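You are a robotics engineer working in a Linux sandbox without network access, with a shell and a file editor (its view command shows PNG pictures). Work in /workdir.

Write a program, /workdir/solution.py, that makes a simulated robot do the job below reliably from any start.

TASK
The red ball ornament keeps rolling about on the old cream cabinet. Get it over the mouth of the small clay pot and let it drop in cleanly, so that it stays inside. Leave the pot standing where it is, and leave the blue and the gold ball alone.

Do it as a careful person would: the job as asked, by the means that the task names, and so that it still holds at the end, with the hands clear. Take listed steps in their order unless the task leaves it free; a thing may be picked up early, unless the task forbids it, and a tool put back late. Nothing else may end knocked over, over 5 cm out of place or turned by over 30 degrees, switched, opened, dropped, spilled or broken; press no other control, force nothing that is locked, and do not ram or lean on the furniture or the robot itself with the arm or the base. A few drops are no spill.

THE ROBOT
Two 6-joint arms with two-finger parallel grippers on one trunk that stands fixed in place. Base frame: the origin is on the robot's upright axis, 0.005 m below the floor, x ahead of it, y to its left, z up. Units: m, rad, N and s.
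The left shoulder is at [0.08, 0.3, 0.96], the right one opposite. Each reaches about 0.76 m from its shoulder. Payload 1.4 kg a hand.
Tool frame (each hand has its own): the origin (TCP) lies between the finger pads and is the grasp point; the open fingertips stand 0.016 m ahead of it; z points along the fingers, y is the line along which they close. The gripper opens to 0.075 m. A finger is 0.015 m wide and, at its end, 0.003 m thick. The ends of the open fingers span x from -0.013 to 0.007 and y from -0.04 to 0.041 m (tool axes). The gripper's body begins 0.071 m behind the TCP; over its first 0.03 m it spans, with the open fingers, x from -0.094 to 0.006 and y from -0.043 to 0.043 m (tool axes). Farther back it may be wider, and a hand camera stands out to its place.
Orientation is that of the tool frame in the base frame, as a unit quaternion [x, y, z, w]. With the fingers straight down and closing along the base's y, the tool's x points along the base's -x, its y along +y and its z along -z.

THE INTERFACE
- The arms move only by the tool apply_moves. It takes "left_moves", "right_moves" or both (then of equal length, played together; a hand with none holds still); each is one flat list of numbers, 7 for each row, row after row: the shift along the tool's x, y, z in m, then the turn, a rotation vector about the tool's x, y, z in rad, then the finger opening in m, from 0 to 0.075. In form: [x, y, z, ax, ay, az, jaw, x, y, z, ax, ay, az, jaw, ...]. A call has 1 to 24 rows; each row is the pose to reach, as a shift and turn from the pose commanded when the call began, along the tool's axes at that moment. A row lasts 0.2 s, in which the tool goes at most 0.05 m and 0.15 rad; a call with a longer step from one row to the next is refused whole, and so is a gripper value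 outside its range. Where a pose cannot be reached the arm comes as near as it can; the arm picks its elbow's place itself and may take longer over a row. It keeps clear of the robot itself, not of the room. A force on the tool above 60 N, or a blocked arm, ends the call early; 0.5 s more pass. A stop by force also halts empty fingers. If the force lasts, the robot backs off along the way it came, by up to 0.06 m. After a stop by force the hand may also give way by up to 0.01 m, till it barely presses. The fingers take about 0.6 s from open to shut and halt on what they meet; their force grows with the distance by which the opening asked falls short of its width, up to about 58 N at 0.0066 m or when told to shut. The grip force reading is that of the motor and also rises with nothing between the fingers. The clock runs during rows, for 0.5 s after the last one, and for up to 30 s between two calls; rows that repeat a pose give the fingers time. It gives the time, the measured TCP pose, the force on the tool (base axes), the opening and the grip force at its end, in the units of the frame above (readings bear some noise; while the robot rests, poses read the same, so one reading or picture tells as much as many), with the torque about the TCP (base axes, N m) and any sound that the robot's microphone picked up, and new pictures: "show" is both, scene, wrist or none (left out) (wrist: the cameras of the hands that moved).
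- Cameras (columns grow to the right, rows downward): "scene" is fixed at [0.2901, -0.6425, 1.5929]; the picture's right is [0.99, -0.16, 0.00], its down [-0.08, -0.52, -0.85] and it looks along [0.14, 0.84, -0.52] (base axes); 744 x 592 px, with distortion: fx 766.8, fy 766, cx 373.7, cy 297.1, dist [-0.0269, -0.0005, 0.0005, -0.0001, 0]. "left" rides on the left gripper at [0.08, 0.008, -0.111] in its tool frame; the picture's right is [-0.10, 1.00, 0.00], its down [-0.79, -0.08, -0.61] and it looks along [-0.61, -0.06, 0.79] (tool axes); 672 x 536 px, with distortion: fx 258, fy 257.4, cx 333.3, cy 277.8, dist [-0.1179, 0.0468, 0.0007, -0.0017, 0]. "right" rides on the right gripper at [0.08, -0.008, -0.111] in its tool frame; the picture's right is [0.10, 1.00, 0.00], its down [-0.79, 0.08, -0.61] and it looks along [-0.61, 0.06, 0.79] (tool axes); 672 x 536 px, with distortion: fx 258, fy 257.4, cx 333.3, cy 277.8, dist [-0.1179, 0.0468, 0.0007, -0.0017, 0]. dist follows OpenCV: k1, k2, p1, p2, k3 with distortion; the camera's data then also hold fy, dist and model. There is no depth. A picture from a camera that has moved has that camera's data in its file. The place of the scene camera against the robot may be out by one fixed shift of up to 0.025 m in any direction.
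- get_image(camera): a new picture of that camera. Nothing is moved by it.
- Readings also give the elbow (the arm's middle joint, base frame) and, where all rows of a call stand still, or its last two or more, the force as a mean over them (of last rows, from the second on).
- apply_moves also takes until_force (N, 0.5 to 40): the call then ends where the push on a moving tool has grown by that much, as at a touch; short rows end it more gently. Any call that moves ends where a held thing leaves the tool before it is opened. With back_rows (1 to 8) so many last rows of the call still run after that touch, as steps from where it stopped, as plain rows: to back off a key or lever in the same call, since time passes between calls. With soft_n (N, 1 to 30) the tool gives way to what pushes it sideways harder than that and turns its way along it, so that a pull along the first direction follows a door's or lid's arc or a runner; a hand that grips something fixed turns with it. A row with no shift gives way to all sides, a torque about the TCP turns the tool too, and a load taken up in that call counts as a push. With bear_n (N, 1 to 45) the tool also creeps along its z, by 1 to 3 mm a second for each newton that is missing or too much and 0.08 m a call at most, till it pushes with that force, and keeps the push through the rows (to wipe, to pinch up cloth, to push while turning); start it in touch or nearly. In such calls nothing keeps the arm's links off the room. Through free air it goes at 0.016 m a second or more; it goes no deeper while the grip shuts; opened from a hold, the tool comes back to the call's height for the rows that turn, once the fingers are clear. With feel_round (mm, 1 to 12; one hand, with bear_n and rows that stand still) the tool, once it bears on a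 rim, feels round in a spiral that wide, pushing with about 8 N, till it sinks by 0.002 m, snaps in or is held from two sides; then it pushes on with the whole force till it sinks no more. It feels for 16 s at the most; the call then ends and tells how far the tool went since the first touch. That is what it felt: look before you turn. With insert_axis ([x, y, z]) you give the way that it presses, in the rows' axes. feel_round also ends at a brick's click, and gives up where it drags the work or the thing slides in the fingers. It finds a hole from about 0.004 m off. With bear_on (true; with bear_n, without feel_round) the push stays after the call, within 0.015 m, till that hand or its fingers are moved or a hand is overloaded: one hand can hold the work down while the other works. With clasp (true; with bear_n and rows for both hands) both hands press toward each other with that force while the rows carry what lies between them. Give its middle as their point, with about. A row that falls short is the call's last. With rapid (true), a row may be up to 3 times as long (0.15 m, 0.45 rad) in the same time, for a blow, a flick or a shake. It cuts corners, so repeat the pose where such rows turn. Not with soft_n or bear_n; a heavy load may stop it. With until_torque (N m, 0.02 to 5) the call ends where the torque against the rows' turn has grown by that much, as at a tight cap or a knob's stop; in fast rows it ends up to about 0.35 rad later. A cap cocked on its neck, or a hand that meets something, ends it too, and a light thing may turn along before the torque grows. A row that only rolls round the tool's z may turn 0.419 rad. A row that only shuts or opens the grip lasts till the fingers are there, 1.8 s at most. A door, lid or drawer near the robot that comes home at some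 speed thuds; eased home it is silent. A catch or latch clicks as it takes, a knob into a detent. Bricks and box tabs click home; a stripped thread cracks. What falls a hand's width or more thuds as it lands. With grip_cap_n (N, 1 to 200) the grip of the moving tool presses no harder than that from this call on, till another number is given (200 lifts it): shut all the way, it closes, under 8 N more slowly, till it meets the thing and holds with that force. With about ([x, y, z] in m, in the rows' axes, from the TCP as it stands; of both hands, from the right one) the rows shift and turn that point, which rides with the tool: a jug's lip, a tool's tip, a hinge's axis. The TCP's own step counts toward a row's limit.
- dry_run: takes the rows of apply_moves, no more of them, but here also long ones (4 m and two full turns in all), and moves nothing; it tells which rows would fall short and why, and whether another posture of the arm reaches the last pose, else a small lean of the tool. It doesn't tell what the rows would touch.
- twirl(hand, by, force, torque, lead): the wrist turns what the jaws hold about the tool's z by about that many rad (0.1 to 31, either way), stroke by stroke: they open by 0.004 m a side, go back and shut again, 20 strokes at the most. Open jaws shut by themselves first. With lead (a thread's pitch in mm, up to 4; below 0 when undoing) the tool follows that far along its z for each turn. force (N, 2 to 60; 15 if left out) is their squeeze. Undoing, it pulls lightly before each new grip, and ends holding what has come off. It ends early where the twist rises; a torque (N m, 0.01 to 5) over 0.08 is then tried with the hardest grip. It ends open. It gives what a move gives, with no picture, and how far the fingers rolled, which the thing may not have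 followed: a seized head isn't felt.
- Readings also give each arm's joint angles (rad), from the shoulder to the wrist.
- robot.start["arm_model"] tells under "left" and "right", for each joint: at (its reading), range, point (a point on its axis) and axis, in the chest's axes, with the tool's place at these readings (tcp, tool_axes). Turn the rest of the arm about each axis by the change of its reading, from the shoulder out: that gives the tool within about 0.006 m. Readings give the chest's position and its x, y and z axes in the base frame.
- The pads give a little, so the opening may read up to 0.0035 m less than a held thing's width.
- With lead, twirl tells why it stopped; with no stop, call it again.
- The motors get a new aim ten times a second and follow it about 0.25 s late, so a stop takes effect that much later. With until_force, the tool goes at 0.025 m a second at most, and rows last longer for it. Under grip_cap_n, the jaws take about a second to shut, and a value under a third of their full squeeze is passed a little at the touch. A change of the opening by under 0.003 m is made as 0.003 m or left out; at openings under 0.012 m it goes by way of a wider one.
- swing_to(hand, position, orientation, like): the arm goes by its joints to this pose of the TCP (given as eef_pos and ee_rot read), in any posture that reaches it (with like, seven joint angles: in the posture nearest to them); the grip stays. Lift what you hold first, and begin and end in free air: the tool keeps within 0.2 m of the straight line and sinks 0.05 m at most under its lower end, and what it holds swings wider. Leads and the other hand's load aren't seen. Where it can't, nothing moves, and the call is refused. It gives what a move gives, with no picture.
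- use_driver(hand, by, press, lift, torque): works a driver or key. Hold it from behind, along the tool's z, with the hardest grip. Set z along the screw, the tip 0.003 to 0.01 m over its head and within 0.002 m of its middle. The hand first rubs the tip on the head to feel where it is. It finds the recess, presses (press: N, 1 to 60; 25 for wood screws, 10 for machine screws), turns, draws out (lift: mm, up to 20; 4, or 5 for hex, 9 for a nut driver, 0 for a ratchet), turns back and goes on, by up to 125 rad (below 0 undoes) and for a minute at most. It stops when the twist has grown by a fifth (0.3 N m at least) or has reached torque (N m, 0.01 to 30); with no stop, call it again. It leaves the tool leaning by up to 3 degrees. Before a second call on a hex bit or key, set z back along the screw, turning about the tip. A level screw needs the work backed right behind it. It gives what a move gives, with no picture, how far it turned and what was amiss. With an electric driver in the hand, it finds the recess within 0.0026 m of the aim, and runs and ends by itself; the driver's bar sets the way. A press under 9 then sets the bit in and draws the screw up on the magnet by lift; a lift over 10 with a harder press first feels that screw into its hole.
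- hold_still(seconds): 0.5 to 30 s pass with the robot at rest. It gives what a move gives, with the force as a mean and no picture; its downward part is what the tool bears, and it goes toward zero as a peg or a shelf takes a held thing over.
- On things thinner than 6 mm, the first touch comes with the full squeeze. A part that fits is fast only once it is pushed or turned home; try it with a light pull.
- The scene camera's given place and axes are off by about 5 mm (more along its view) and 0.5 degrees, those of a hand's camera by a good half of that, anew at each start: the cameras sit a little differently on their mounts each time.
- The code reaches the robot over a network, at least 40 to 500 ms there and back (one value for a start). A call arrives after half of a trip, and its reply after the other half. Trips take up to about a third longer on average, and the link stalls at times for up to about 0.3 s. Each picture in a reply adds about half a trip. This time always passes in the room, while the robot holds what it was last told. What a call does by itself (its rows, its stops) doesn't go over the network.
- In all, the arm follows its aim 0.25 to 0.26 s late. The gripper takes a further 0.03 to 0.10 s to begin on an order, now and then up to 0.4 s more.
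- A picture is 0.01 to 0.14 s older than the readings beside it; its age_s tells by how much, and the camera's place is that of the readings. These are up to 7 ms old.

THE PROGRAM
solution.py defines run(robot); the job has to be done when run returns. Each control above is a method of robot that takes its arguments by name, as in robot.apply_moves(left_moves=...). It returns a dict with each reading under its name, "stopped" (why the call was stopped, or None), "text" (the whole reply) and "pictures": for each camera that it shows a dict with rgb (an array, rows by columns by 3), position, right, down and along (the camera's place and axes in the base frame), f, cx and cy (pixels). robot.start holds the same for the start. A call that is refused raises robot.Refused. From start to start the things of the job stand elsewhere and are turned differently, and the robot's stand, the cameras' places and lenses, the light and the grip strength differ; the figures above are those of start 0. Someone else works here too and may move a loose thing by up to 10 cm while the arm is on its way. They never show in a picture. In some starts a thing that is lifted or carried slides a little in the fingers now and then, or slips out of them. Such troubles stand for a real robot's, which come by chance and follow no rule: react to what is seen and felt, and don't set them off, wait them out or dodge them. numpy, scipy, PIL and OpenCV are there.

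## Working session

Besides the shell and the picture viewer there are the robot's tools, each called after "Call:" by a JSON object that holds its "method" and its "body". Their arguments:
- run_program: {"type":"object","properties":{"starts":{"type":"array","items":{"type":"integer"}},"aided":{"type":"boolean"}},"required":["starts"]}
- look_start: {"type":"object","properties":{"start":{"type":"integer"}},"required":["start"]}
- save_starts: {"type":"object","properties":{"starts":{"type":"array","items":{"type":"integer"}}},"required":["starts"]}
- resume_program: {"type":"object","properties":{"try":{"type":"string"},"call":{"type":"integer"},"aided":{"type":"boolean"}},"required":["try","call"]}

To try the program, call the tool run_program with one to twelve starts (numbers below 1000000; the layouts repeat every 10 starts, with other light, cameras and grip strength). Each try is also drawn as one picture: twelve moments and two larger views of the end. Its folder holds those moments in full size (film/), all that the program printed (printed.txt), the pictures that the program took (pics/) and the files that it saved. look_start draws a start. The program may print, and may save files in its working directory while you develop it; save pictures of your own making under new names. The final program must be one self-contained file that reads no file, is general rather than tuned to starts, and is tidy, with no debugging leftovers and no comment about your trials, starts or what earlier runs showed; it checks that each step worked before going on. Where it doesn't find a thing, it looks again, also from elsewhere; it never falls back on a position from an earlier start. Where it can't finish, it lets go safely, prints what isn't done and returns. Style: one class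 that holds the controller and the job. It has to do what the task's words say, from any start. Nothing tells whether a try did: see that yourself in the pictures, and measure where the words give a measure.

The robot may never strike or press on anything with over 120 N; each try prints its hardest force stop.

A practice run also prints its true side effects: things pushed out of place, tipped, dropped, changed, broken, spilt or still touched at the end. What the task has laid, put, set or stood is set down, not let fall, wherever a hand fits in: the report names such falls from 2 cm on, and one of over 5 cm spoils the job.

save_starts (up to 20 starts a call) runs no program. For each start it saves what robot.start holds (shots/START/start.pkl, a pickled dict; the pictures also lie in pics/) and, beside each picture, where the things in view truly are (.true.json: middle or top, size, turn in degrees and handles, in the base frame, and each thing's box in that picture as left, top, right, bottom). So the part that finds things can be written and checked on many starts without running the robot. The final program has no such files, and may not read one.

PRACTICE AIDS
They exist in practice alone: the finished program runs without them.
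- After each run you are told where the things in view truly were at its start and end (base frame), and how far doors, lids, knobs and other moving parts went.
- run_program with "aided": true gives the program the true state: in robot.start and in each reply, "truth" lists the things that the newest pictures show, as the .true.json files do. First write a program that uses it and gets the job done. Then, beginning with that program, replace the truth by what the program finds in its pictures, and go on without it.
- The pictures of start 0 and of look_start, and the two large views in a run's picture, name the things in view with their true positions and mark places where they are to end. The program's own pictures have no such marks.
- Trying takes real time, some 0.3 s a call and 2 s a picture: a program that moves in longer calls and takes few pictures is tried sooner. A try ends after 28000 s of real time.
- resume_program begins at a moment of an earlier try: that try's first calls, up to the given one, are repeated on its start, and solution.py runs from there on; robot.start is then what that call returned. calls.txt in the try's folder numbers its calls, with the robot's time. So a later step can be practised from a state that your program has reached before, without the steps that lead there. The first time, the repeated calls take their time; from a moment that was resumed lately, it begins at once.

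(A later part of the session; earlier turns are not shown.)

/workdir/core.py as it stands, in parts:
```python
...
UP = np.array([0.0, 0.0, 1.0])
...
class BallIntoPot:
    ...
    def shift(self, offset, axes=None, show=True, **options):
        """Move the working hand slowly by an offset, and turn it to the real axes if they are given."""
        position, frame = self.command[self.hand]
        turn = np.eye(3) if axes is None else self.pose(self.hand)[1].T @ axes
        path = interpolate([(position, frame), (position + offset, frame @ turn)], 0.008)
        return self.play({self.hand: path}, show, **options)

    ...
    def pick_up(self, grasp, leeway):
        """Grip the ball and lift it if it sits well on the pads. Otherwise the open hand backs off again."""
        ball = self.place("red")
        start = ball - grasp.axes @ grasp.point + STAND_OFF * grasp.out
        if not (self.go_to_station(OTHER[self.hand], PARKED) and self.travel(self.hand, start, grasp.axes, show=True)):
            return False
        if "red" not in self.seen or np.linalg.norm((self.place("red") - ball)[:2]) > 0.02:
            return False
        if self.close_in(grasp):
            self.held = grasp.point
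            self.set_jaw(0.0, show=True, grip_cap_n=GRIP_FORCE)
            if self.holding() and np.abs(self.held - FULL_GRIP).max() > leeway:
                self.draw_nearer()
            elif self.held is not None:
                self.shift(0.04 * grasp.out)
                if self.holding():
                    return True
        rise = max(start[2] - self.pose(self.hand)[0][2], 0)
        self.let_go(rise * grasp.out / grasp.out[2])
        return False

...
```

```bash
cd /workdir && cp dev/core_v8.py core.py && cat core.py dev/wrap.py > solution.py && awk 'length>120' core.py | wc -l; python -m pyflakes core.py 2>&1 | head; cat dev/events.py; cat dev/diffs.py
```

```text
0
python3.13: No module named pyflakes
"""what truly happened in aided runs, from the logged truth"""
import sys,re; sys.path[:0]=['/workdir','/workdir/dev']
from cmp import *
for run in sys.argv[1:]:
    run=run.split('/')[-1]; log=Fake(run).log; n=named(int(run.split('start')[1]))
    T=true_things(log[0][2],{k:{'centre':n[k]} for k in S.THINGS}); held=False; o=[]
    for i,(name,kw,rep) in enumerate(log[1:],1):
        jaw=[kw[k][-1] for k in kw if k.endswith('_moves')]; was=held
        if jaw: held=jaw[0]==0
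        T2=true_things(rep,T); d={k:1000*(np.array(T2[k]['centre'])-T[k]['centre']) for k in T}
        if was and not held: o.append(f"#{i} rel{np.int32(1000*(np.array(T['red']['centre'])-[*T['pot']['centre'][:2],T['pot']['foot_top_z'][1]+.003])).tolist()}")
        for k in T:
            if np.linalg.norm(d[k][:2])>(3.5 if k=='red' else 1.2 if k=='pot' else 2.5) and (k!='red' or not was and np.linalg.norm(np.array(T2['red']['centre'][:2])-T2['pot']['centre'][:2])>.03): o.append(f"#{i} {k}{np.int32(d[k]).tolist()}")
        T=T2
        if rep.get('stopped') or 'out of reach' in rep['text']: o.append(f"#{i} STOP {rep.get('stopped')}")
        if 'heard' in rep: o.append(f"#{i} {rep['heard']}")
    tr=open(f'runs/{run}/trace.txt').read()
    H=np.array([list(map(float,m.split())) for m in re.findall(r'held \[([^]]*)\]',tr)])
    fails=re.findall(r'#(\d+) (\w+)\(.*-> False',tr)
    print(run,' '.join(o),'| held',*([np.int32(H[0]).tolist(),np.int32(H[-1]).tolist()] if len(H) else []),' '.join(f'{b}#{a}' for a,b in fails if b!='pick_up'))
import cv2,glob,sys,numpy as np
T=[]
for r in sys.argv[1:]:
    f=sorted(glob.glob(f'{r}/film/*')); a,b=cv2.imread(f[0]),cv2.imread(f[11]); d=np.clip(4*np.abs(b.astype(int)-a).max(2)-20,0,255).astype(np.uint8)
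    d=cv2.resize(d,(200,160),interpolation=cv2.INTER_AREA); cv2.putText(d,r.split('start')[1],(2,12),0,.45,255,1); d[:,-1]=d[-1]=128; T.append(d)
n=8 if len(T)>12 else 6
while len(T)%n: T.append(T[0]*0)
cv2.imwrite('pics/diff.png',np.vstack([np.hstack(T[i:i+n]) for i in range(0,len(T),n)]))
```

Call:
{"method": "run_program", "body": {"starts": [212,122,400,401,402,403,404,405,406,407,408,409], "aided": true}}

```text
start 212: the program ran to its end; ended at 45 s after 22 calls; force stops 0; side effects: none; picture: runs/014_start212/film.png
truly, at the start (base frame, m): ball ornament middle [0.611, 0.13, 0.926], turned -45.0 degrees; clay pot middle [0.495, 0.127, 0.943], turned 10.0 degrees; ball ornament middle [0.535, 0.378, 0.926], turned 179.0 degrees; old cabinet left drawer middle [0.553, 0.21, 0.752], slid to 0.0 (shut 0.0, open 0.38); old cabinet right drawer middle [0.546, -0.169, 0.752], slid to 0.0 (shut 0.0, open 0.38); ball ornament middle [0.705, -0.217, 0.926], turned 179.0 degrees
truly, at the end (base frame, m): ball ornament middle [0.495, 0.13, 0.928], turned -23.0 degrees; clay pot middle [0.495, 0.128, 0.943], turned 10.0 degrees; ball ornament middle [0.535, 0.378, 0.926], turned 179.0 degrees; old cabinet right drawer middle [0.546, -0.169, 0.752], slid to 0.0 (shut 0.0, open 0.38); old cabinet left drawer middle [0.553, 0.21, 0.752], slid to 0.0 (shut 0.0, open 0.38); ball ornament middle [0.705, -0.217, 0.926], turned 179.0 degrees
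truly, parts that move: old cabinet left drawer slides from 0 (shut) to 380 (open) mm: 0 at the start, 0 to 0 on the way, 0 at the end; old cabinet right drawer slides from 0 (shut) to 380 (open) mm: 0 at the start, 0 to 0 on the way, 0 at the end
Done: the red ball lies in the clay pot.

start 122: the program ran to its end; ended at 48 s after 23 calls; force stops 0; side effects: none; picture: runs/014_start122/film.png
truly, at the start (base frame, m): ball ornament middle [0.611, 0.13, 0.926], turned -45.0 degrees; clay pot middle [0.495, 0.127, 0.943], turned 10.0 degrees; ball ornament middle [0.535, 0.378, 0.926], turned 179.0 degrees; old cabinet left drawer middle [0.553, 0.21, 0.752], slid to 0.0 (shut 0.0, open 0.38); old cabinet right drawer middle [0.546, -0.169, 0.752], slid to 0.0 (shut 0.0, open 0.38); ball ornament middle [0.705, -0.217, 0.926], turned 179.0 degrees
truly, at the end (base frame, m): ball ornament middle [0.487, 0.131, 0.93], turned -27.0 degrees; clay pot middle [0.493, 0.128, 0.943], turned 10.0 degrees; ball ornament middle [0.535, 0.378, 0.926], turned 179.0 degrees; old cabinet left drawer middle [0.553, 0.21, 0.752], slid to 0.0 (shut 0.0, open 0.38); old cabinet right drawer middle [0.546, -0.169, 0.752], slid to 0.0 (shut 0.0, open 0.38); ball ornament middle [0.705, -0.217, 0.926], turned 179.0 degrees
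truly, parts that move: old cabinet left drawer slides from 0 (shut) to 380 (open) mm: 0 at the start, 0 to 0 on the way, 0 at the end; old cabinet right drawer slides from 0 (shut) to 380 (open) mm: 0 at the start, 0 to 0 on the way, 0 at the end
Done: the red ball lies in the clay pot.

start 400: the program ran to its end; ended at 60 s after 26 calls; force stops 0; side effects: none; picture: runs/014_start400/film.png
truly, at the start (base frame, m): ball ornament middle [0.455, 0.252, 0.935], turned 93.0 degrees; clay pot middle [0.577, 0.04, 0.952], turned -117.0 degrees; ball ornament middle [0.549, 0.376, 0.935], turned 179.0 degrees; old cabinet left drawer middle [0.567, 0.232, 0.761], slid to 0.0 (shut 0.0, open 0.38); old cabinet right drawer middle [0.56, -0.147, 0.761], slid to 0.0 (shut 0.0, open 0.38); ball ornament middle [0.718, -0.195, 0.935], turned 179.0 degrees
truly, at the end (base frame, m): ball ornament middle [0.575, 0.041, 0.936], turned 70.0 degrees; clay pot middle [0.577, 0.04, 0.952], turned -117.0 degrees; ball ornament middle [0.549, 0.376, 0.935], turned 179.0 degrees; old cabinet left drawer middle [0.567, 0.232, 0.761], slid to 0.0 (shut 0.0, open 0.38); old cabinet right drawer middle [0.56, -0.147, 0.761], slid to 0.0 (shut 0.0, open 0.38)
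truly, parts that move: old cabinet left drawer slides from 0 (shut) to 380 (open) mm: 0 at the start, 0 to 0 on the way, 0 at the end; old cabinet right drawer slides from 0 (shut) to 380 (open) mm: 0 at the start, 0 to 0 on the way, 0 at the end
Done: the red ball lies in the clay pot.

start 401: the program ran to its end; ended at 45 s after 20 calls; force stops 0; side effects: none; picture: runs/014_start401/film.png
truly, at the start (base frame, m): ball ornament middle [0.653, -0.117, 0.931], turned 30.0 degrees; clay pot middle [0.568, -0.289, 0.947], turned 134.0 degrees; old cabinet right drawer middle [0.561, -0.171, 0.756], slid to 0.0 (shut 0.0, open 0.38); old cabinet left drawer middle [0.578, 0.208, 0.756], slid to 0.0 (shut 0.0, open 0.38); ball ornament middle [0.549, 0.007, 0.931], turned 177.0 degrees; ball ornament middle [0.719, -0.224, 0.931], turned 177.0 degrees
truly, at the end (base frame, m): ball ornament middle [0.568, -0.293, 0.934], turned 70.0 degrees; clay pot middle [0.568, -0.289, 0.947], turned 134.0 degrees; old cabinet right drawer middle [0.561, -0.171, 0.756], slid to 0.0 (shut 0.0, open 0.38); old cabinet left drawer middle [0.578, 0.208, 0.756], slid to 0.0 (shut 0.0, open 0.38); ball ornament middle [0.549, 0.007, 0.931], turned 177.0 degrees
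truly, parts that move: old cabinet right drawer slides from 0 (shut) to 380 (open) mm: 0 at the start, 0 to 0 on the way, 0 at the end; old cabinet left drawer slides from 0 (shut) to 380 (open) mm: 0 at the start, 0 to 0 on the way, 0 at the end
Done: the red ball lies in the clay pot.

start 402: the program ran to its end; ended at 53 s after 22 calls; force stops 0; side effects: none; picture: runs/014_start402/film.png
truly, at the start (base frame, m): ball ornament middle [0.611, 0.13, 0.926], turned -45.0 degrees; clay pot middle [0.495, 0.127, 0.943], turned 10.0 degrees; ball ornament middle [0.535, 0.378, 0.926], turned 179.0 degrees; old cabinet left drawer middle [0.553, 0.21, 0.752], slid to 0.0 (shut 0.0, open 0.38); old cabinet right drawer middle [0.546, -0.169, 0.752], slid to 0.0 (shut 0.0, open 0.38); ball ornament middle [0.705, -0.217, 0.926], turned 179.0 degrees
truly, at the end (base frame, m): ball ornament middle [0.493, 0.133, 0.931], turned -36.0 degrees; clay pot middle [0.495, 0.128, 0.943], turned 10.0 degrees; ball ornament middle [0.535, 0.378, 0.926], turned 179.0 degrees; old cabinet left drawer middle [0.553, 0.21, 0.752], slid to 0.0 (shut 0.0, open 0.38); old cabinet right drawer middle [0.546, -0.169, 0.752], slid to 0.0 (shut 0.0, open 0.38); ball ornament middle [0.705, -0.217, 0.926], turned 179.0 degrees
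truly, parts that move: old cabinet left drawer slides from 0 (shut) to 380 (open) mm: 0 at the start, 0 to 0 on the way, 0 at the end; old cabinet right drawer slides from 0 (shut) to 380 (open) mm: 0 at the start, 0 to 0 on the way, 0 at the end
Done: the red ball lies in the clay pot.

start 403: the program ran to its end; ended at 51 s after 22 calls; force stops 0; side effects: none; picture: runs/014_start403/film.png
truly, at the start (base frame, m): ball ornament middle [0.649, -0.072, 0.936], turned 34.0 degrees; clay pot middle [0.623, -0.303, 0.951], turned -91.0 degrees; old cabinet left drawer middle [0.552, 0.234, 0.763], slid to 0.0 (shut 0.0, open 0.38); old cabinet right drawer middle [0.572, -0.145, 0.763], slid to 0.0 (shut 0.0, open 0.38); ball ornament middle [0.543, 0.027, 0.936], turned -177.0 degrees; ball ornament middle [0.734, -0.182, 0.936], turned -177.0 degrees
truly, at the end (base frame, m): ball ornament middle [0.62, -0.303, 0.937], turned -56.0 degrees; clay pot middle [0.622, -0.303, 0.951], turned -92.0 degrees; old cabinet left drawer middle [0.552, 0.234, 0.763], slid to 0.0 (shut 0.0, open 0.38); ball ornament middle [0.543, 0.027, 0.936], turned -177.0 degrees; old cabinet right drawer middle [0.572, -0.145, 0.763], slid to 0.0 (shut 0.0, open 0.38)
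truly, parts that move: old cabinet left drawer slides from 0 (shut) to 380 (open) mm: 0 at the start, 0 to 0 on the way, 0 at the end; old cabinet right drawer slides from 0 (shut) to 380 (open) mm: 0 at the start, 0 to 0 on the way, 0 at the end
Done: the red ball lies in the clay pot.

start 404: the program ran to its end; ended at 56 s after 22 calls; force stops 0; side effects: none; picture: runs/014_start404/film.png
truly, at the start (base frame, m): ball ornament middle [0.521, -0.157, 0.923], turned -24.0 degrees; clay pot middle [0.632, -0.221, 0.939], turned -80.0 degrees; old cabinet left drawer middle [0.627, 0.187, 0.749], slid to 0.0 (shut 0.0, open 0.38); old cabinet right drawer middle [0.608, -0.192, 0.749], slid to 0.0 (shut 0.0, open 0.38); ball ornament middle [0.596, -0.033, 0.923], turned 177.0 degrees
truly, at the end (base frame, m): ball ornament middle [0.635, -0.223, 0.926], turned -55.0 degrees; clay pot middle [0.632, -0.221, 0.939], turned -80.0 degrees; old cabinet right drawer middle [0.608, -0.192, 0.749], slid to 0.0 (shut 0.0, open 0.38); old cabinet left drawer middle [0.627, 0.187, 0.749], slid to 0.0 (shut 0.0, open 0.38); ball ornament middle [0.596, -0.033, 0.923], turned 177.0 degrees
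truly, parts that move: old cabinet left drawer slides from 0 (shut) to 380 (open) mm: 0 at the start, 0 to 0 on the way, 0 at the end; old cabinet right drawer slides from 0 (shut) to 380 (open) mm: 0 at the start, 0 to 0 on the way, 0 at the end
Done: the red ball lies in the clay pot.

start 405: the program ran to its end; ended at 49 s after 22 calls; force stops 0; side effects: none; picture: runs/014_start405/film.png
truly, at the start (base frame, m): ball ornament middle [0.503, 0.183, 0.932], turned -175.0 degrees; clay pot middle [0.684, -0.004, 0.948], turned 138.0 degrees; ball ornament middle [0.517, 0.272, 0.932], turned -173.0 degrees; old cabinet left drawer middle [0.601, 0.307, 0.759], slid to 0.0 (shut 0.0, open 0.38); old cabinet right drawer middle [0.644, -0.07, 0.759], slid to 0.0 (shut 0.0, open 0.38)
truly, at the end (base frame, m): ball ornament middle [0.683, 0.0, 0.936], turned -155.0 degrees; clay pot middle [0.683, -0.003, 0.948], turned 138.0 degrees; ball ornament middle [0.517, 0.272, 0.932], turned -173.0 degrees; old cabinet left drawer middle [0.601, 0.307, 0.759], slid to 0.0 (shut 0.0, open 0.38)
truly, parts that move: old cabinet left drawer slides from 0 (shut) to 380 (open) mm: 0 at the start, 0 to 0 on the way, 0 at the end; old cabinet right drawer slides from 0 (shut) to 380 (open) mm: 0 at the start, 0 to 0 on the way, 0 at the end
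Done: the red ball lies in the clay pot.

start 406: the program ran to its end; ended at 67 s after 36 calls; force stops 0; side effects: none; picture: runs/014_start406/film.png
truly, at the start (base frame, m): ball ornament middle [0.643, 0.045, 0.94], turned -69.0 degrees; clay pot middle [0.543, -0.152, 0.957], turned -58.0 degrees; old cabinet left drawer middle [0.6, 0.279, 0.766], slid to 0.0 (shut 0.0, open 0.38); ball ornament middle [0.596, 0.145, 0.94], turned -173.0 degrees; old cabinet right drawer middle [0.646, -0.098, 0.766], slid to 0.0 (shut 0.0, open 0.38)
truly, at the end (base frame, m): ball ornament middle [0.543, -0.152, 0.938], turned -159.0 degrees; clay pot middle [0.543, -0.152, 0.957], turned -58.0 degrees; ball ornament middle [0.596, 0.145, 0.94], turned -173.0 degrees; old cabinet left drawer middle [0.6, 0.279, 0.766], slid to 0.0 (shut 0.0, open 0.38)
truly, parts that move: old cabinet left drawer slides from 0 (shut) to 380 (open) mm: 0 at the start, 0 to 0 on the way, 0 at the end; old cabinet right drawer slides from 0 (shut) to 380 (open) mm: 0 at the start, 0 to 0 on the way, 0 at the end
Done: the red ball lies in the clay pot.

start 407: the program ran to its end; ended at 56 s after 26 calls; force stops 0; side effects: none; picture: runs/014_start407/film.png
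truly, at the start (base frame, m): ball ornament middle [0.516, 0.046, 0.921], turned 136.0 degrees; clay pot middle [0.498, -0.096, 0.936], turned -26.0 degrees; old cabinet right drawer middle [0.538, -0.149, 0.747], slid to 0.0 (shut 0.0, open 0.38); old cabinet left drawer middle [0.58, 0.228, 0.747], slid to 0.0 (shut 0.0, open 0.38); ball ornament middle [0.618, 0.199, 0.921], turned 174.0 degrees; ball ornament middle [0.691, -0.212, 0.921], turned 174.0 degrees
truly, at the end (base frame, m): ball ornament middle [0.496, -0.095, 0.922], turned 100.0 degrees; clay pot middle [0.498, -0.096, 0.936], turned -26.0 degrees; old cabinet right drawer middle [0.538, -0.149, 0.747], slid to 0.0 (shut 0.0, open 0.38); ball ornament middle [0.618, 0.199, 0.921], turned 174.0 degrees; old cabinet left drawer middle [0.58, 0.228, 0.747], slid to 0.0 (shut 0.0, open 0.38); ball ornament middle [0.691, -0.212, 0.921], turned 174.0 degrees
truly, parts that move: old cabinet right drawer slides from 0 (shut) to 380 (open) mm: 0 at the start, 0 to 0 on the way, 0 at the end; old cabinet left drawer slides from 0 (shut) to 380 (open) mm: 0 at the start, 0 to 0 on the way, 0 at the end
Done: the red ball lies in the clay pot.

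start 408: the program ran to its end; ended at 56 s after 24 calls; force stops 0; side effects: none; picture: runs/014_start408/film.png
truly, at the start (base frame, m): ball ornament middle [0.585, -0.051, 0.927], turned -60.0 degrees; clay pot middle [0.512, -0.257, 0.943], turned -130.0 degrees; old cabinet left drawer middle [0.65, 0.21, 0.753], slid to 0.0 (shut 0.0, open 0.38); ball ornament middle [0.62, 0.099, 0.927], turned 175.0 degrees; old cabinet right drawer middle [0.617, -0.168, 0.753], slid to 0.0 (shut 0.0, open 0.38)
truly, at the end (base frame, m): ball ornament middle [0.509, -0.263, 0.93], turned -73.0 degrees; clay pot middle [0.512, -0.257, 0.943], turned -130.0 degrees; ball ornament middle [0.62, 0.099, 0.927], turned 175.0 degrees; old cabinet right drawer middle [0.617, -0.168, 0.753], slid to 0.0 (shut 0.0, open 0.38); old cabinet left drawer middle [0.65, 0.21, 0.753], slid to 0.0 (shut 0.0, open 0.38)
truly, parts that move: old cabinet left drawer slides from 0 (shut) to 380 (open) mm: 0 at the start, 0 to 0 on the way, 0 at the end; old cabinet right drawer slides from 0 (shut) to 380 (open) mm: 0 at the start, 0 to 0 on the way, 0 at the end
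Done: the red ball lies in the clay pot.

start 409: the program ran to its end; ended at 44 s after 22 calls; force stops 0; side effects: none; picture: runs/014_start409/film.png
truly, at the start (base frame, m): ball ornament middle [0.423, -0.06, 0.932], turned 73.0 degrees; clay pot middle [0.437, -0.207, 0.947], turned -90.0 degrees; ball ornament middle [0.552, 0.158, 0.932], turned 177.0 degrees; old cabinet left drawer middle [0.578, 0.242, 0.759], slid to 0.0 (shut 0.0, open 0.38); old cabinet right drawer middle [0.555, -0.137, 0.759], slid to 0.0 (shut 0.0, open 0.38); ball ornament middle [0.712, -0.192, 0.932], turned 177.0 degrees
truly, at the end (base frame, m): ball ornament middle [0.438, -0.209, 0.935], turned -1.0 degrees; clay pot middle [0.437, -0.207, 0.947], turned -90.0 degrees; ball ornament middle [0.552, 0.158, 0.932], turned 177.0 degrees; old cabinet left drawer middle [0.578, 0.242, 0.759], slid to 0.0 (shut 0.0, open 0.38); old cabinet right drawer middle [0.555, -0.137, 0.759], slid to 0.0 (shut 0.0, open 0.38)
truly, parts that move: old cabinet left drawer slides from 0 (shut) to 380 (open) mm: 0 at the start, 0 to 0 on the way, 0 at the end; old cabinet right drawer slides from 0 (shut) to 380 (open) mm: 0 at the start, 0 to 0 on the way, 0 at the end
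Done: the red ball lies in the clay pot.
```

```bash
cd /workdir && python dev/events.py runs/014_* ; python dev/diffs.py runs/014_*
```

```text
014_start122 #15 pot[-2, 1, 0] #19 rel[6, -3, 25] #19 thud | held [-6, 0, 3] [-4, 0, 2] 
014_start212 #18 rel[3, -3, 25] #18 thud | held [-4, 0, 5] [-3, 0, 4] 
014_start400 #5 red[18, -75, 0] #22 rel[2, 1, 26] | held [-5, 0, 3] [-4, 0, 2] 
014_start401 #16 rel[4, 0, 21] | held [0, 0, 4] [1, 0, 3] 
014_start402 #18 rel[2, -2, 27] #18 thud | held [2, 0, 10] [2, 0, 9] 
014_start403 #18 rel[3, 0, 21] | held [0, 0, 0] [0, 0, 0] 
014_start404 #18 rel[1, 0, 21] | held [-4, 0, 3] [-2, 0, 2] 
014_start405 #17 rel[3, 0, 24] #17 pot[-1, 1, 0] #17 thud | held [-3, 0, 4] [-2, 0, 4] 
014_start406 #5 red[45, -80, -3] #6 red[-2, -10, -2] #7 red[2, 2, -1] #25 red[4, 1, 0] #32 rel[-2, 4, 23] | held [0, -1, 8] [0, -1, 7] 
014_start407 #5 red[-64, 63, 0] #21 rel[0, -4, 26] | held [-5, 0, 2] [-4, 0, 2] 
014_start408 #20 rel[2, -1, 29] | held [-4, 0, 0] [-5, 0, 0] 
014_start409 #18 rel[3, 0, 26] | held [-2, 0, 3] [-2, 0, 5] 
```

View /workdir/pics/diff.png

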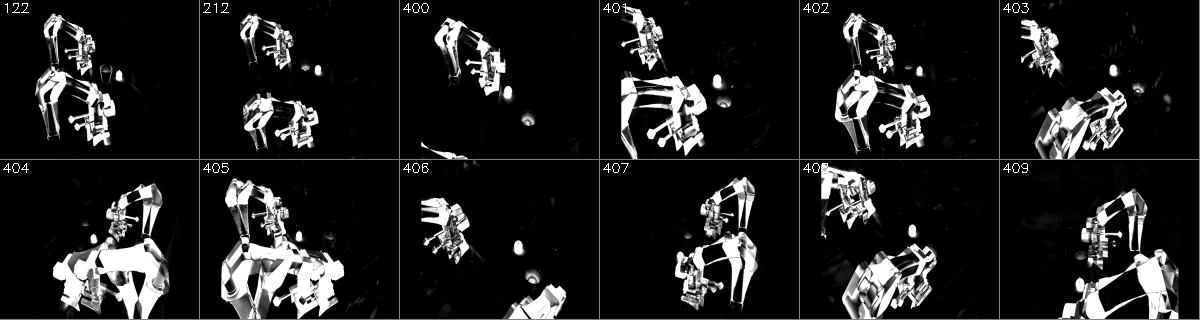

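```bash
cd /workdir && cut -c1-230 runs/014_start122/trace.txt | sed -n 1,48p; cat runs/014_start122/calls.txt | cut -c1-120 | sed -n 12,20p
```

```text
      0.0 #0 see(scene, {..}) -> None pot[0.482, 0.141] blue[0.524, 0.402] gold[0.692, -0.212] red[0.6, 0.146] top 0.9051 size 1.001 1.000 [0.2s]
      3.8 #2 see(left, {..}, True) -> None pot[0.497, 0.129] blue[0.539, 0.386] gold[0.708, -0.221] top 0.8847 size 1.000 1.001 gerr [ 256.7  -66.4 -256. ] [0.2s]
      3.8 #3 see(right, {..}, True) -> None pot[0.498, 0.13] blue[0.541, 0.386] gold[0.709, -0.221] red[0.617, 0.134] top 0.8849 size 0.999 1.003 [0.2s]
  3.8 #3 plan_grasp(left, [0.6169, 0.1336, 0.9119]) -> (2.981, True, [-0.004, 0.0, 0.003], <head -37 tilt 36 side -9>, [-0.3501, 0.315, 0.8822]) [0.2s]
  3.8 #3 plan_grasp(left, [0.6169, 0.1336, 0.9119], [-0.001, 0.0, 0.008]) -> (2.583, True, [-0.001, 0.0, 0.008], <head -43 tilt 39 side -16>, [-0.3381, 0.4059, 0.849]) [0.1s]
  3.8 #3 plan_grasp(right, [0.6169, 0.1336, 0.9119]) -> (178.909, False, [-0.004, 0.0, 0.003], <head 41 tilt 60 side 24>, [-0.2971, -0.5372, 0.7894]) [0.1s]
  3.8 #3 plan_grasp(right, [0.6169, 0.1336, 0.9119], [-0.001, 0.0, 0.008]) -> (150.392, False, [-0.001, 0.0, 0.008], <head 43 tilt 60 side 28>, [-0.276, -0.5822, 0.7647]) [0.1s]
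  3.8 #3 plan_grasp(right, [0.6169, 0.1336, 0.9119], [0.012, 0.0, 0.005]) -> (6.467, True, [0.012, 0.0, 0.005], <head 48 tilt 65 side 35>, [-0.2377, -0.6829, 0.6908]) [0.1s]
  3.8 #3 plan_drop(left) -> (0.050, True, [-0.004, 0.0, 0.003], <head -21 tilt 32 side 0>, [-0.0, -0.0, 1.0]) [0.1s]
  3.8 #3 plan_drop(right) -> (0.135, True, [-0.004, 0.0, 0.003], <head 44 tilt 55 side 0>, [0.0, -0.0, 1.0]) [0.1s]
  3.8 #3 choose_grasp() -> (2.981, True, [-0.004, 0.0, 0.003], <head -37 tilt 36 side -9>, [-0.3501, 0.315, 0.8822]) [0.9s]
  8.7 #4 travel(right, [0.27, -0.3, 0.9249], <head 0 tilt 0 side 0>) -> True [0.2s]
     12.2 #5 see(left, {..}) -> None pot[0.496, 0.127] gold[0.706, -0.22] red[0.613, 0.129] top 0.8892 size 0.983 0.995 gerr [ 25.  -25.7 -65.7] [0.2s]
 12.2 #5 travel(left, [0.5826, 0.1624, 0.987], <head -37 tilt 36 side -9>) -> True [0.5s]
     13.7 #6 see(left, {..}) -> None pot[0.496, 0.126] red[0.612, 0.127] top 0.8894 size 0.982 0.994 gerr [ 17.7 -23.5 -49.6] [0.2s]
     15.0 #7 see(left, {..}) -> None pot[0.496, 0.126] red[0.611, 0.127] top 0.8895 size 0.978 0.994 gerr [ 19.  -21.6 -39.8] [0.2s]
     16.4 #8 see(left, {..}) -> None pot[0.496, 0.126] gold[0.705, -0.221] red[0.611, 0.128] top 0.8896 size 0.977 0.994 gerr [ 22.4 -16.4 -56.3] [0.2s]
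     18.1 #9 see(left, {..}) -> None pot[0.496, 0.126] red[0.61, 0.129] top 0.8894 size 0.977 0.995 gerr [ 13.6 -12.2 -48.3] [0.2s]
     19.6 #10 see(left, {..}) -> None pot[0.495, 0.126] red[0.61, 0.129] top 0.8895 size 0.975 0.995 gerr [ 12.9 -11.8 -34. ] [0.1s]
     21.2 #11 see(left, {..}) -> None pot[0.495, 0.126] red[0.608, 0.128] top 0.8899 size 0.971 0.995 gerr [  6.5  -5.4 -23.3] [0.1s]
     22.6 #12 see(left, {..}) -> None pot[0.495, 0.126] red[0.609, 0.128] top 0.8895 size 0.973 0.996 gerr [  4.9  -4.4 -11.3] [0.2s]
     23.9 #13 see(left, {..}) -> None red[0.609, 0.129] top 0.8896 size 0.973 0.996 gerr [ 3.  -1.2 -0.1] [0.1s]
 23.9 #13 close_in((2.981, True, [-0.004, 0.0, 0.003], <head -37 tilt 36 side -9>, [-0.3501, 0.315, 0.8822])) -> True [1.4s]
     26.9 #14 see(left, {..}) -> None red[0.609, 0.129] top 0.8896 size 0.973 0.996 held [-6.4  0.3  3. ] derr [-113.5   -3.9   87.7] gap 0.0493 [0.2s]
     29.0 #15 see(left, {..}) -> None pot[0.495, 0.127] red[0.609, 0.128] top 0.8895 size 0.974 0.996 held [-5.3  0.7  1.9] derr [-99.5 -12.7  68.5] gap 0.0493 [0.1s]
 29.0 #15 pick_up((2.981, True, [-0.004, 0.0, 0.003], <head -37 tilt 36 side -9>, [-0.3501, 0.315, 0.8822]), 0.009) -> True [2.4s]
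 29.0 #15 plan_drop(left) -> (0.051, True, [-0.0053, 0.0007, 0.0019], <head -22 tilt 29 side 0>, [-0.0, -0.0, 1.0]) [0.1s]
     32.9 #16 see(left, {..}) -> None pot[0.496, 0.127] gold[0.704, -0.221] red[0.61, 0.129] top 0.8893 size 0.974 0.996 held [-5.3  0.5  2.2] derr [ -0.2  -0.1 -23.1] gap 0.0493 [0.2s]
 32.9 #16 travel(left, [0.4898, 0.1282, 1.0381], <head -22 tilt 29 side 0>) -> True [0.4s]
     34.4 #17 see(left, {..}) -> None pot[0.496, 0.127] gold[0.704, -0.221] red[0.61, 0.129] top 0.8892 size 0.974 0.997 held [-4.9  0.5  2. ] derr [ -0.7   0.8 -15.9] gap 0.0493 [0.2s]
     35.9 #18 see(left, {..}) -> None pot[0.495, 0.127] gold[0.704, -0.22] red[0.61, 0.129] top 0.8892 size 0.974 0.997 held [-4.9  0.6  2.1] derr [-0.8  0.4 -6.4] gap 0.0493 [0.2s]
 35.9 #18 carry_to_pot(<head -22 tilt 29 side 0>) -> True [0.8s]
    !! apply_moves None ['heard: thud']
 40.6 #21 deliver() -> True [0.9s]
     44.0 #22 see(left, {..}) -> None pot[0.496, 0.127] gold[0.705, -0.22] red[0.495, 0.125] top 0.8891 size 0.979 0.997 gerr [ -43.7   28.  -203.8] [0.2s]
 44.0 #22 travel(left, [0.5367, 0.1027, 1.1261], <head 8 tilt 55 side 45>) -> True [0.4s]
 44.0 #22 shows_ball_in_pot(left) -> True [0.0s]
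 44.0 #22 ball_in_pot() -> True [0.4s]
 48.4 #23 travel(left, [0.27, 0.3, 0.9291], <head 0 tilt 0 side 0>) -> True [0.2s]
12 22.6 s apply_moves
13 23.9 s apply_moves
14 26.9 s apply_moves
15 29.0 s apply_moves
16 32.9 s apply_moves
17 34.4 s apply_moves
18 35.9 s apply_moves
19 37.8 s apply_moves
20 39.0 s hold_still
```

```bash
cd /workdir && cut -c1-200 runs/014_start406/trace.txt | grep -v "plan_" | sed -n 1,70p
```

```text
      0.0 #0 see(scene, {..}) -> None pot[0.527, -0.159] blue[0.582, 0.139] gold[0.795, -0.13] red[0.63, 0.039] top 0.9064 size 1.002 1.000 [0.2s]
      4.4 #2 see(left, {..}, True) -> None pot[0.544, -0.157] blue[0.601, 0.143] gold[0.815, -0.129] red[0.648, 0.042] top 0.9019 size 1.007 1.013 gerr [ 290.7 -159.9 -228.4] [0.3s]
      4.4 #3 see(right, {..}, True) -> None pot[0.542, -0.152] blue[0.597, 0.146] gold[0.809, -0.124] red[0.644, 0.046] top 0.9125 size 0.990 1.000 [0.2s]
  4.4 #3 choose_grasp() -> (0.084, True, [-0.004, 0.0, 0.003], <head -10 tilt 50 side 0>, [-0.4355, 0.0747, 0.8971]) [0.7s]
  8.8 #4 travel(right, [0.27, -0.3, 0.9525], <head 0 tilt 0 side 0>) -> True [0.2s]
     12.4 #5 see(left, {..}) -> None pot[0.54, -0.151] gold[0.805, -0.123] red[0.688, -0.038] top 0.9146 size 0.988 0.994 gerr [ 80.3 -87.3 -73.4] [0.2s]
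 12.4 #5 travel(left, [0.6025, 0.0533, 1.0143], <head -10 tilt 50 side 0>) -> True [0.5s]
 12.4 #5 pick_up((0.084, True, [-0.004, 0.0, 0.003], <head -10 tilt 50 side 0>, [-0.4355, 0.0747, 0.8971]), 0.009) -> False [0.7s]
     12.4 #6 see(left, {..}, True) -> None pot[0.54, -0.151] blue[0.593, 0.144] gold[0.805, -0.124] red[0.681, -0.046] top 0.9134 size 0.991 0.999 gerr [ 71.6 -98.1 -76.3] [0.3s]
     12.4 #8 see(left, {..}, True) -> None pot[0.54, -0.151] blue[0.593, 0.144] gold[0.805, -0.124] red[0.683, -0.044] top 0.9135 size 0.988 0.999 gerr [ 73.3 -95.2 -76.6] [0.3s]
     12.4 #10 see(left, {..}, True) -> None pot[0.54, -0.151] blue[0.593, 0.144] gold[0.805, -0.124] red[0.683, -0.044] top 0.9135 size 0.985 1.000 gerr [ 73.5 -95.3 -76.7] [0.3s]
 12.4 #10 ball_at_rest(left) -> True [0.9s]
 12.4 #10 choose_grasp() -> (1.382, True, [-0.001, 0.0, 0.008], <head 5 tilt 53 side 7>, [-0.4494, -0.1061, 0.887]) [0.9s]
 21.2 #11 travel(left, [0.27, 0.3, 0.9535], <head 0 tilt 0 side 0>) -> True [0.2s]
     25.8 #12 see(right, {..}) -> None gold[0.804, -0.124] red[0.686, -0.046] top 0.9146 size 0.984 0.997 gerr [ 47.8  11.6 -73.3] [0.2s]
 25.8 #12 travel(right, [0.6377, -0.0535, 1.0195], <head 5 tilt 53 side 7>) -> True [0.5s]
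     27.6 #13 see(right, {..}) -> None gold[0.8, -0.125] red[0.69, -0.046] top 0.9165 size 0.978 0.992 gerr [ 32.   -1.8 -60. ] [0.2s]
     29.1 #14 see(right, {..}) -> None gold[0.801, -0.125] red[0.691, -0.046] top 0.9165 size 0.978 0.992 gerr [ 33.1  -5.4 -59. ] [0.2s]
     30.4 #15 see(right, {..}) -> None gold[0.801, -0.125] red[0.69, -0.045] top 0.9163 size 0.978 0.993 gerr [ 30.3   8.3 -50.6] [0.2s]
     31.8 #16 see(right, {..}) -> None gold[0.801, -0.125] red[0.69, -0.045] top 0.9162 size 0.979 0.993 gerr [ 20.7   4.3 -51.1] [0.1s]
     33.6 #17 see(right, {..}) -> None gold[0.802, -0.125] red[0.691, -0.045] top 0.9157 size 0.980 0.994 gerr [ 13.6   1.3 -27.5] [0.1s]
     34.9 #18 see(right, {..}) -> None red[0.694, -0.047] top 0.9156 size 0.981 0.995 gerr [11.8 -0.1 -6.3] [0.1s]
     36.0 #19 see(right, {..}) -> None red[0.696, -0.049] top 0.9155 size 0.981 0.995 gerr [  3.7   0.  -11.4] [0.1s]
     37.1 #20 see(right, {..}) -> None red[0.696, -0.049] top 0.9155 size 0.981 0.995 gerr [  3.5  -0.2 -11.5] [0.1s]
     38.3 #21 see(right, {..}) -> None red[0.696, -0.048] top 0.9156 size 0.981 0.995 gerr [ 4.4 -0.1  1.1] [0.1s]
     39.5 #22 see(right, {..}) -> None red[0.697, -0.05] top 0.9155 size 0.981 0.995 gerr [  3.6   1.3 -10.7] [0.1s]
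     40.6 #23 see(right, {..}) -> None red[0.697, -0.05] top 0.9155 size 0.981 0.995 gerr [  3.4   1.3 -10.5] [0.1s]
     41.7 #24 see(right, {..}) -> None red[0.697, -0.049] top 0.9155 size 0.981 0.995 gerr [ 3.3  1.3 -8.2] [0.1s]
 41.7 #24 close_in((1.382, True, [-0.001, 0.0, 0.008], <head 5 tilt 53 side 7>, [-0.4494, -0.1061, 0.887])) -> True [1.9s]
     44.2 #25 see(right, {..}) -> None gold[0.802, -0.125] red[0.696, -0.045] top 0.9155 size 0.981 0.995 held [-0.9 -1.   8.6] derr [-159.1 -105.8   87.9] gap 0.0542 [0.1s]
     46.2 #26 see(right, {..}) -> None gold[0.802, -0.125] red[0.696, -0.044] top 0.9159 size 0.980 0.994 held [ 0.  -1.   7.6] derr [-138.2 -101.5   69.4] gap 0.0542 [0.1s]
 46.2 #26 pick_up((1.382, True, [-0.001, 0.0, 0.008], <head 5 tilt 53 side 7>, [-0.4494, -0.1061, 0.887]), 0.009) -> True [2.9s]
     50.8 #27 see(right, {..}) -> None pot[0.535, -0.149] blue[0.591, 0.141] red[0.694, -0.049] top 0.9172 size 0.976 0.990 held [ 0.4 -1.1  7.4] derr [ -7.1  13.5 -31.3] gap 0.0541 [0.2s]
 50.8 #27 travel(right, [0.5334, -0.1511, 1.0714], <head 17 tilt 35 side 0>) -> True [0.4s]
     52.6 #28 see(right, {..}) -> None pot[0.534, -0.149] blue[0.591, 0.141] red[0.694, -0.049] top 0.9169 size 0.977 0.991 held [-0.  -1.   7.9] derr [ -3.1   9.8 -19.1] gap 0.0541 [0.2s]
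     54.0 #29 see(right, {..}) -> None pot[0.534, -0.15] blue[0.591, 0.141] red[0.694, -0.049] top 0.9168 size 0.977 0.991 held [ 0.1 -1.   7.6] derr [ -0.2   0.4 -19.9] gap 0.0541 [0.2s]
     55.5 #30 see(right, {..}) -> None pot[0.534, -0.15] blue[0.591, 0.141] top 0.9168 size 0.977 0.992 held [ 0.1 -1.   7.6] derr [ -0.8  -1.4 -10.5] gap 0.0541 [0.2s]
     56.7 #31 see(right, {..}) -> None pot[0.534, -0.15] blue[0.591, 0.141] red[0.694, -0.049] top 0.9168 size 0.977 0.992 held [ 0.6 -1.   7.5] derr [ 0.9 -0.9 -4.8] gap 0.0541 [0.2s]
 56.7 #31 carry_to_pot(<head 17 tilt 35 side 0>) -> True [1.3s]
 60.7 #34 deliver() -> True [1.4s]
     62.5 #35 see(right, {..}) -> None pot[0.536, -0.151] blue[0.591, 0.141] gold[0.799, -0.126] top 0.9164 size 0.977 0.994 gerr [ 163.2   92.  -169.6] [0.2s]
 62.5 #35 travel(right, [0.5264, -0.144, 1.1194], <head 18 tilt 40 side -0>) -> True [0.5s]
 62.5 #35 shows_ball_in_pot(right) -> True [0.0s]
 62.5 #35 ball_in_pot() -> True [0.5s]
 66.6 #36 travel(right, [0.27, -0.3, 0.9564], <head 0 tilt 0 side 0>) -> True [0.2s]
```

```bash
cd /workdir && python - <<'E'
s=open('core.py').read()
old="self.shift(0.04 * grasp.out)\n"
assert s.count(old)==1
s=s.replace(old,"self.shift(0.015 * grasp.out + 0.035 * UP)\n")
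open('core.py','w').write(s)
E
cat core.py dev/wrap.py > solution.py
```

```text
(no output)
```

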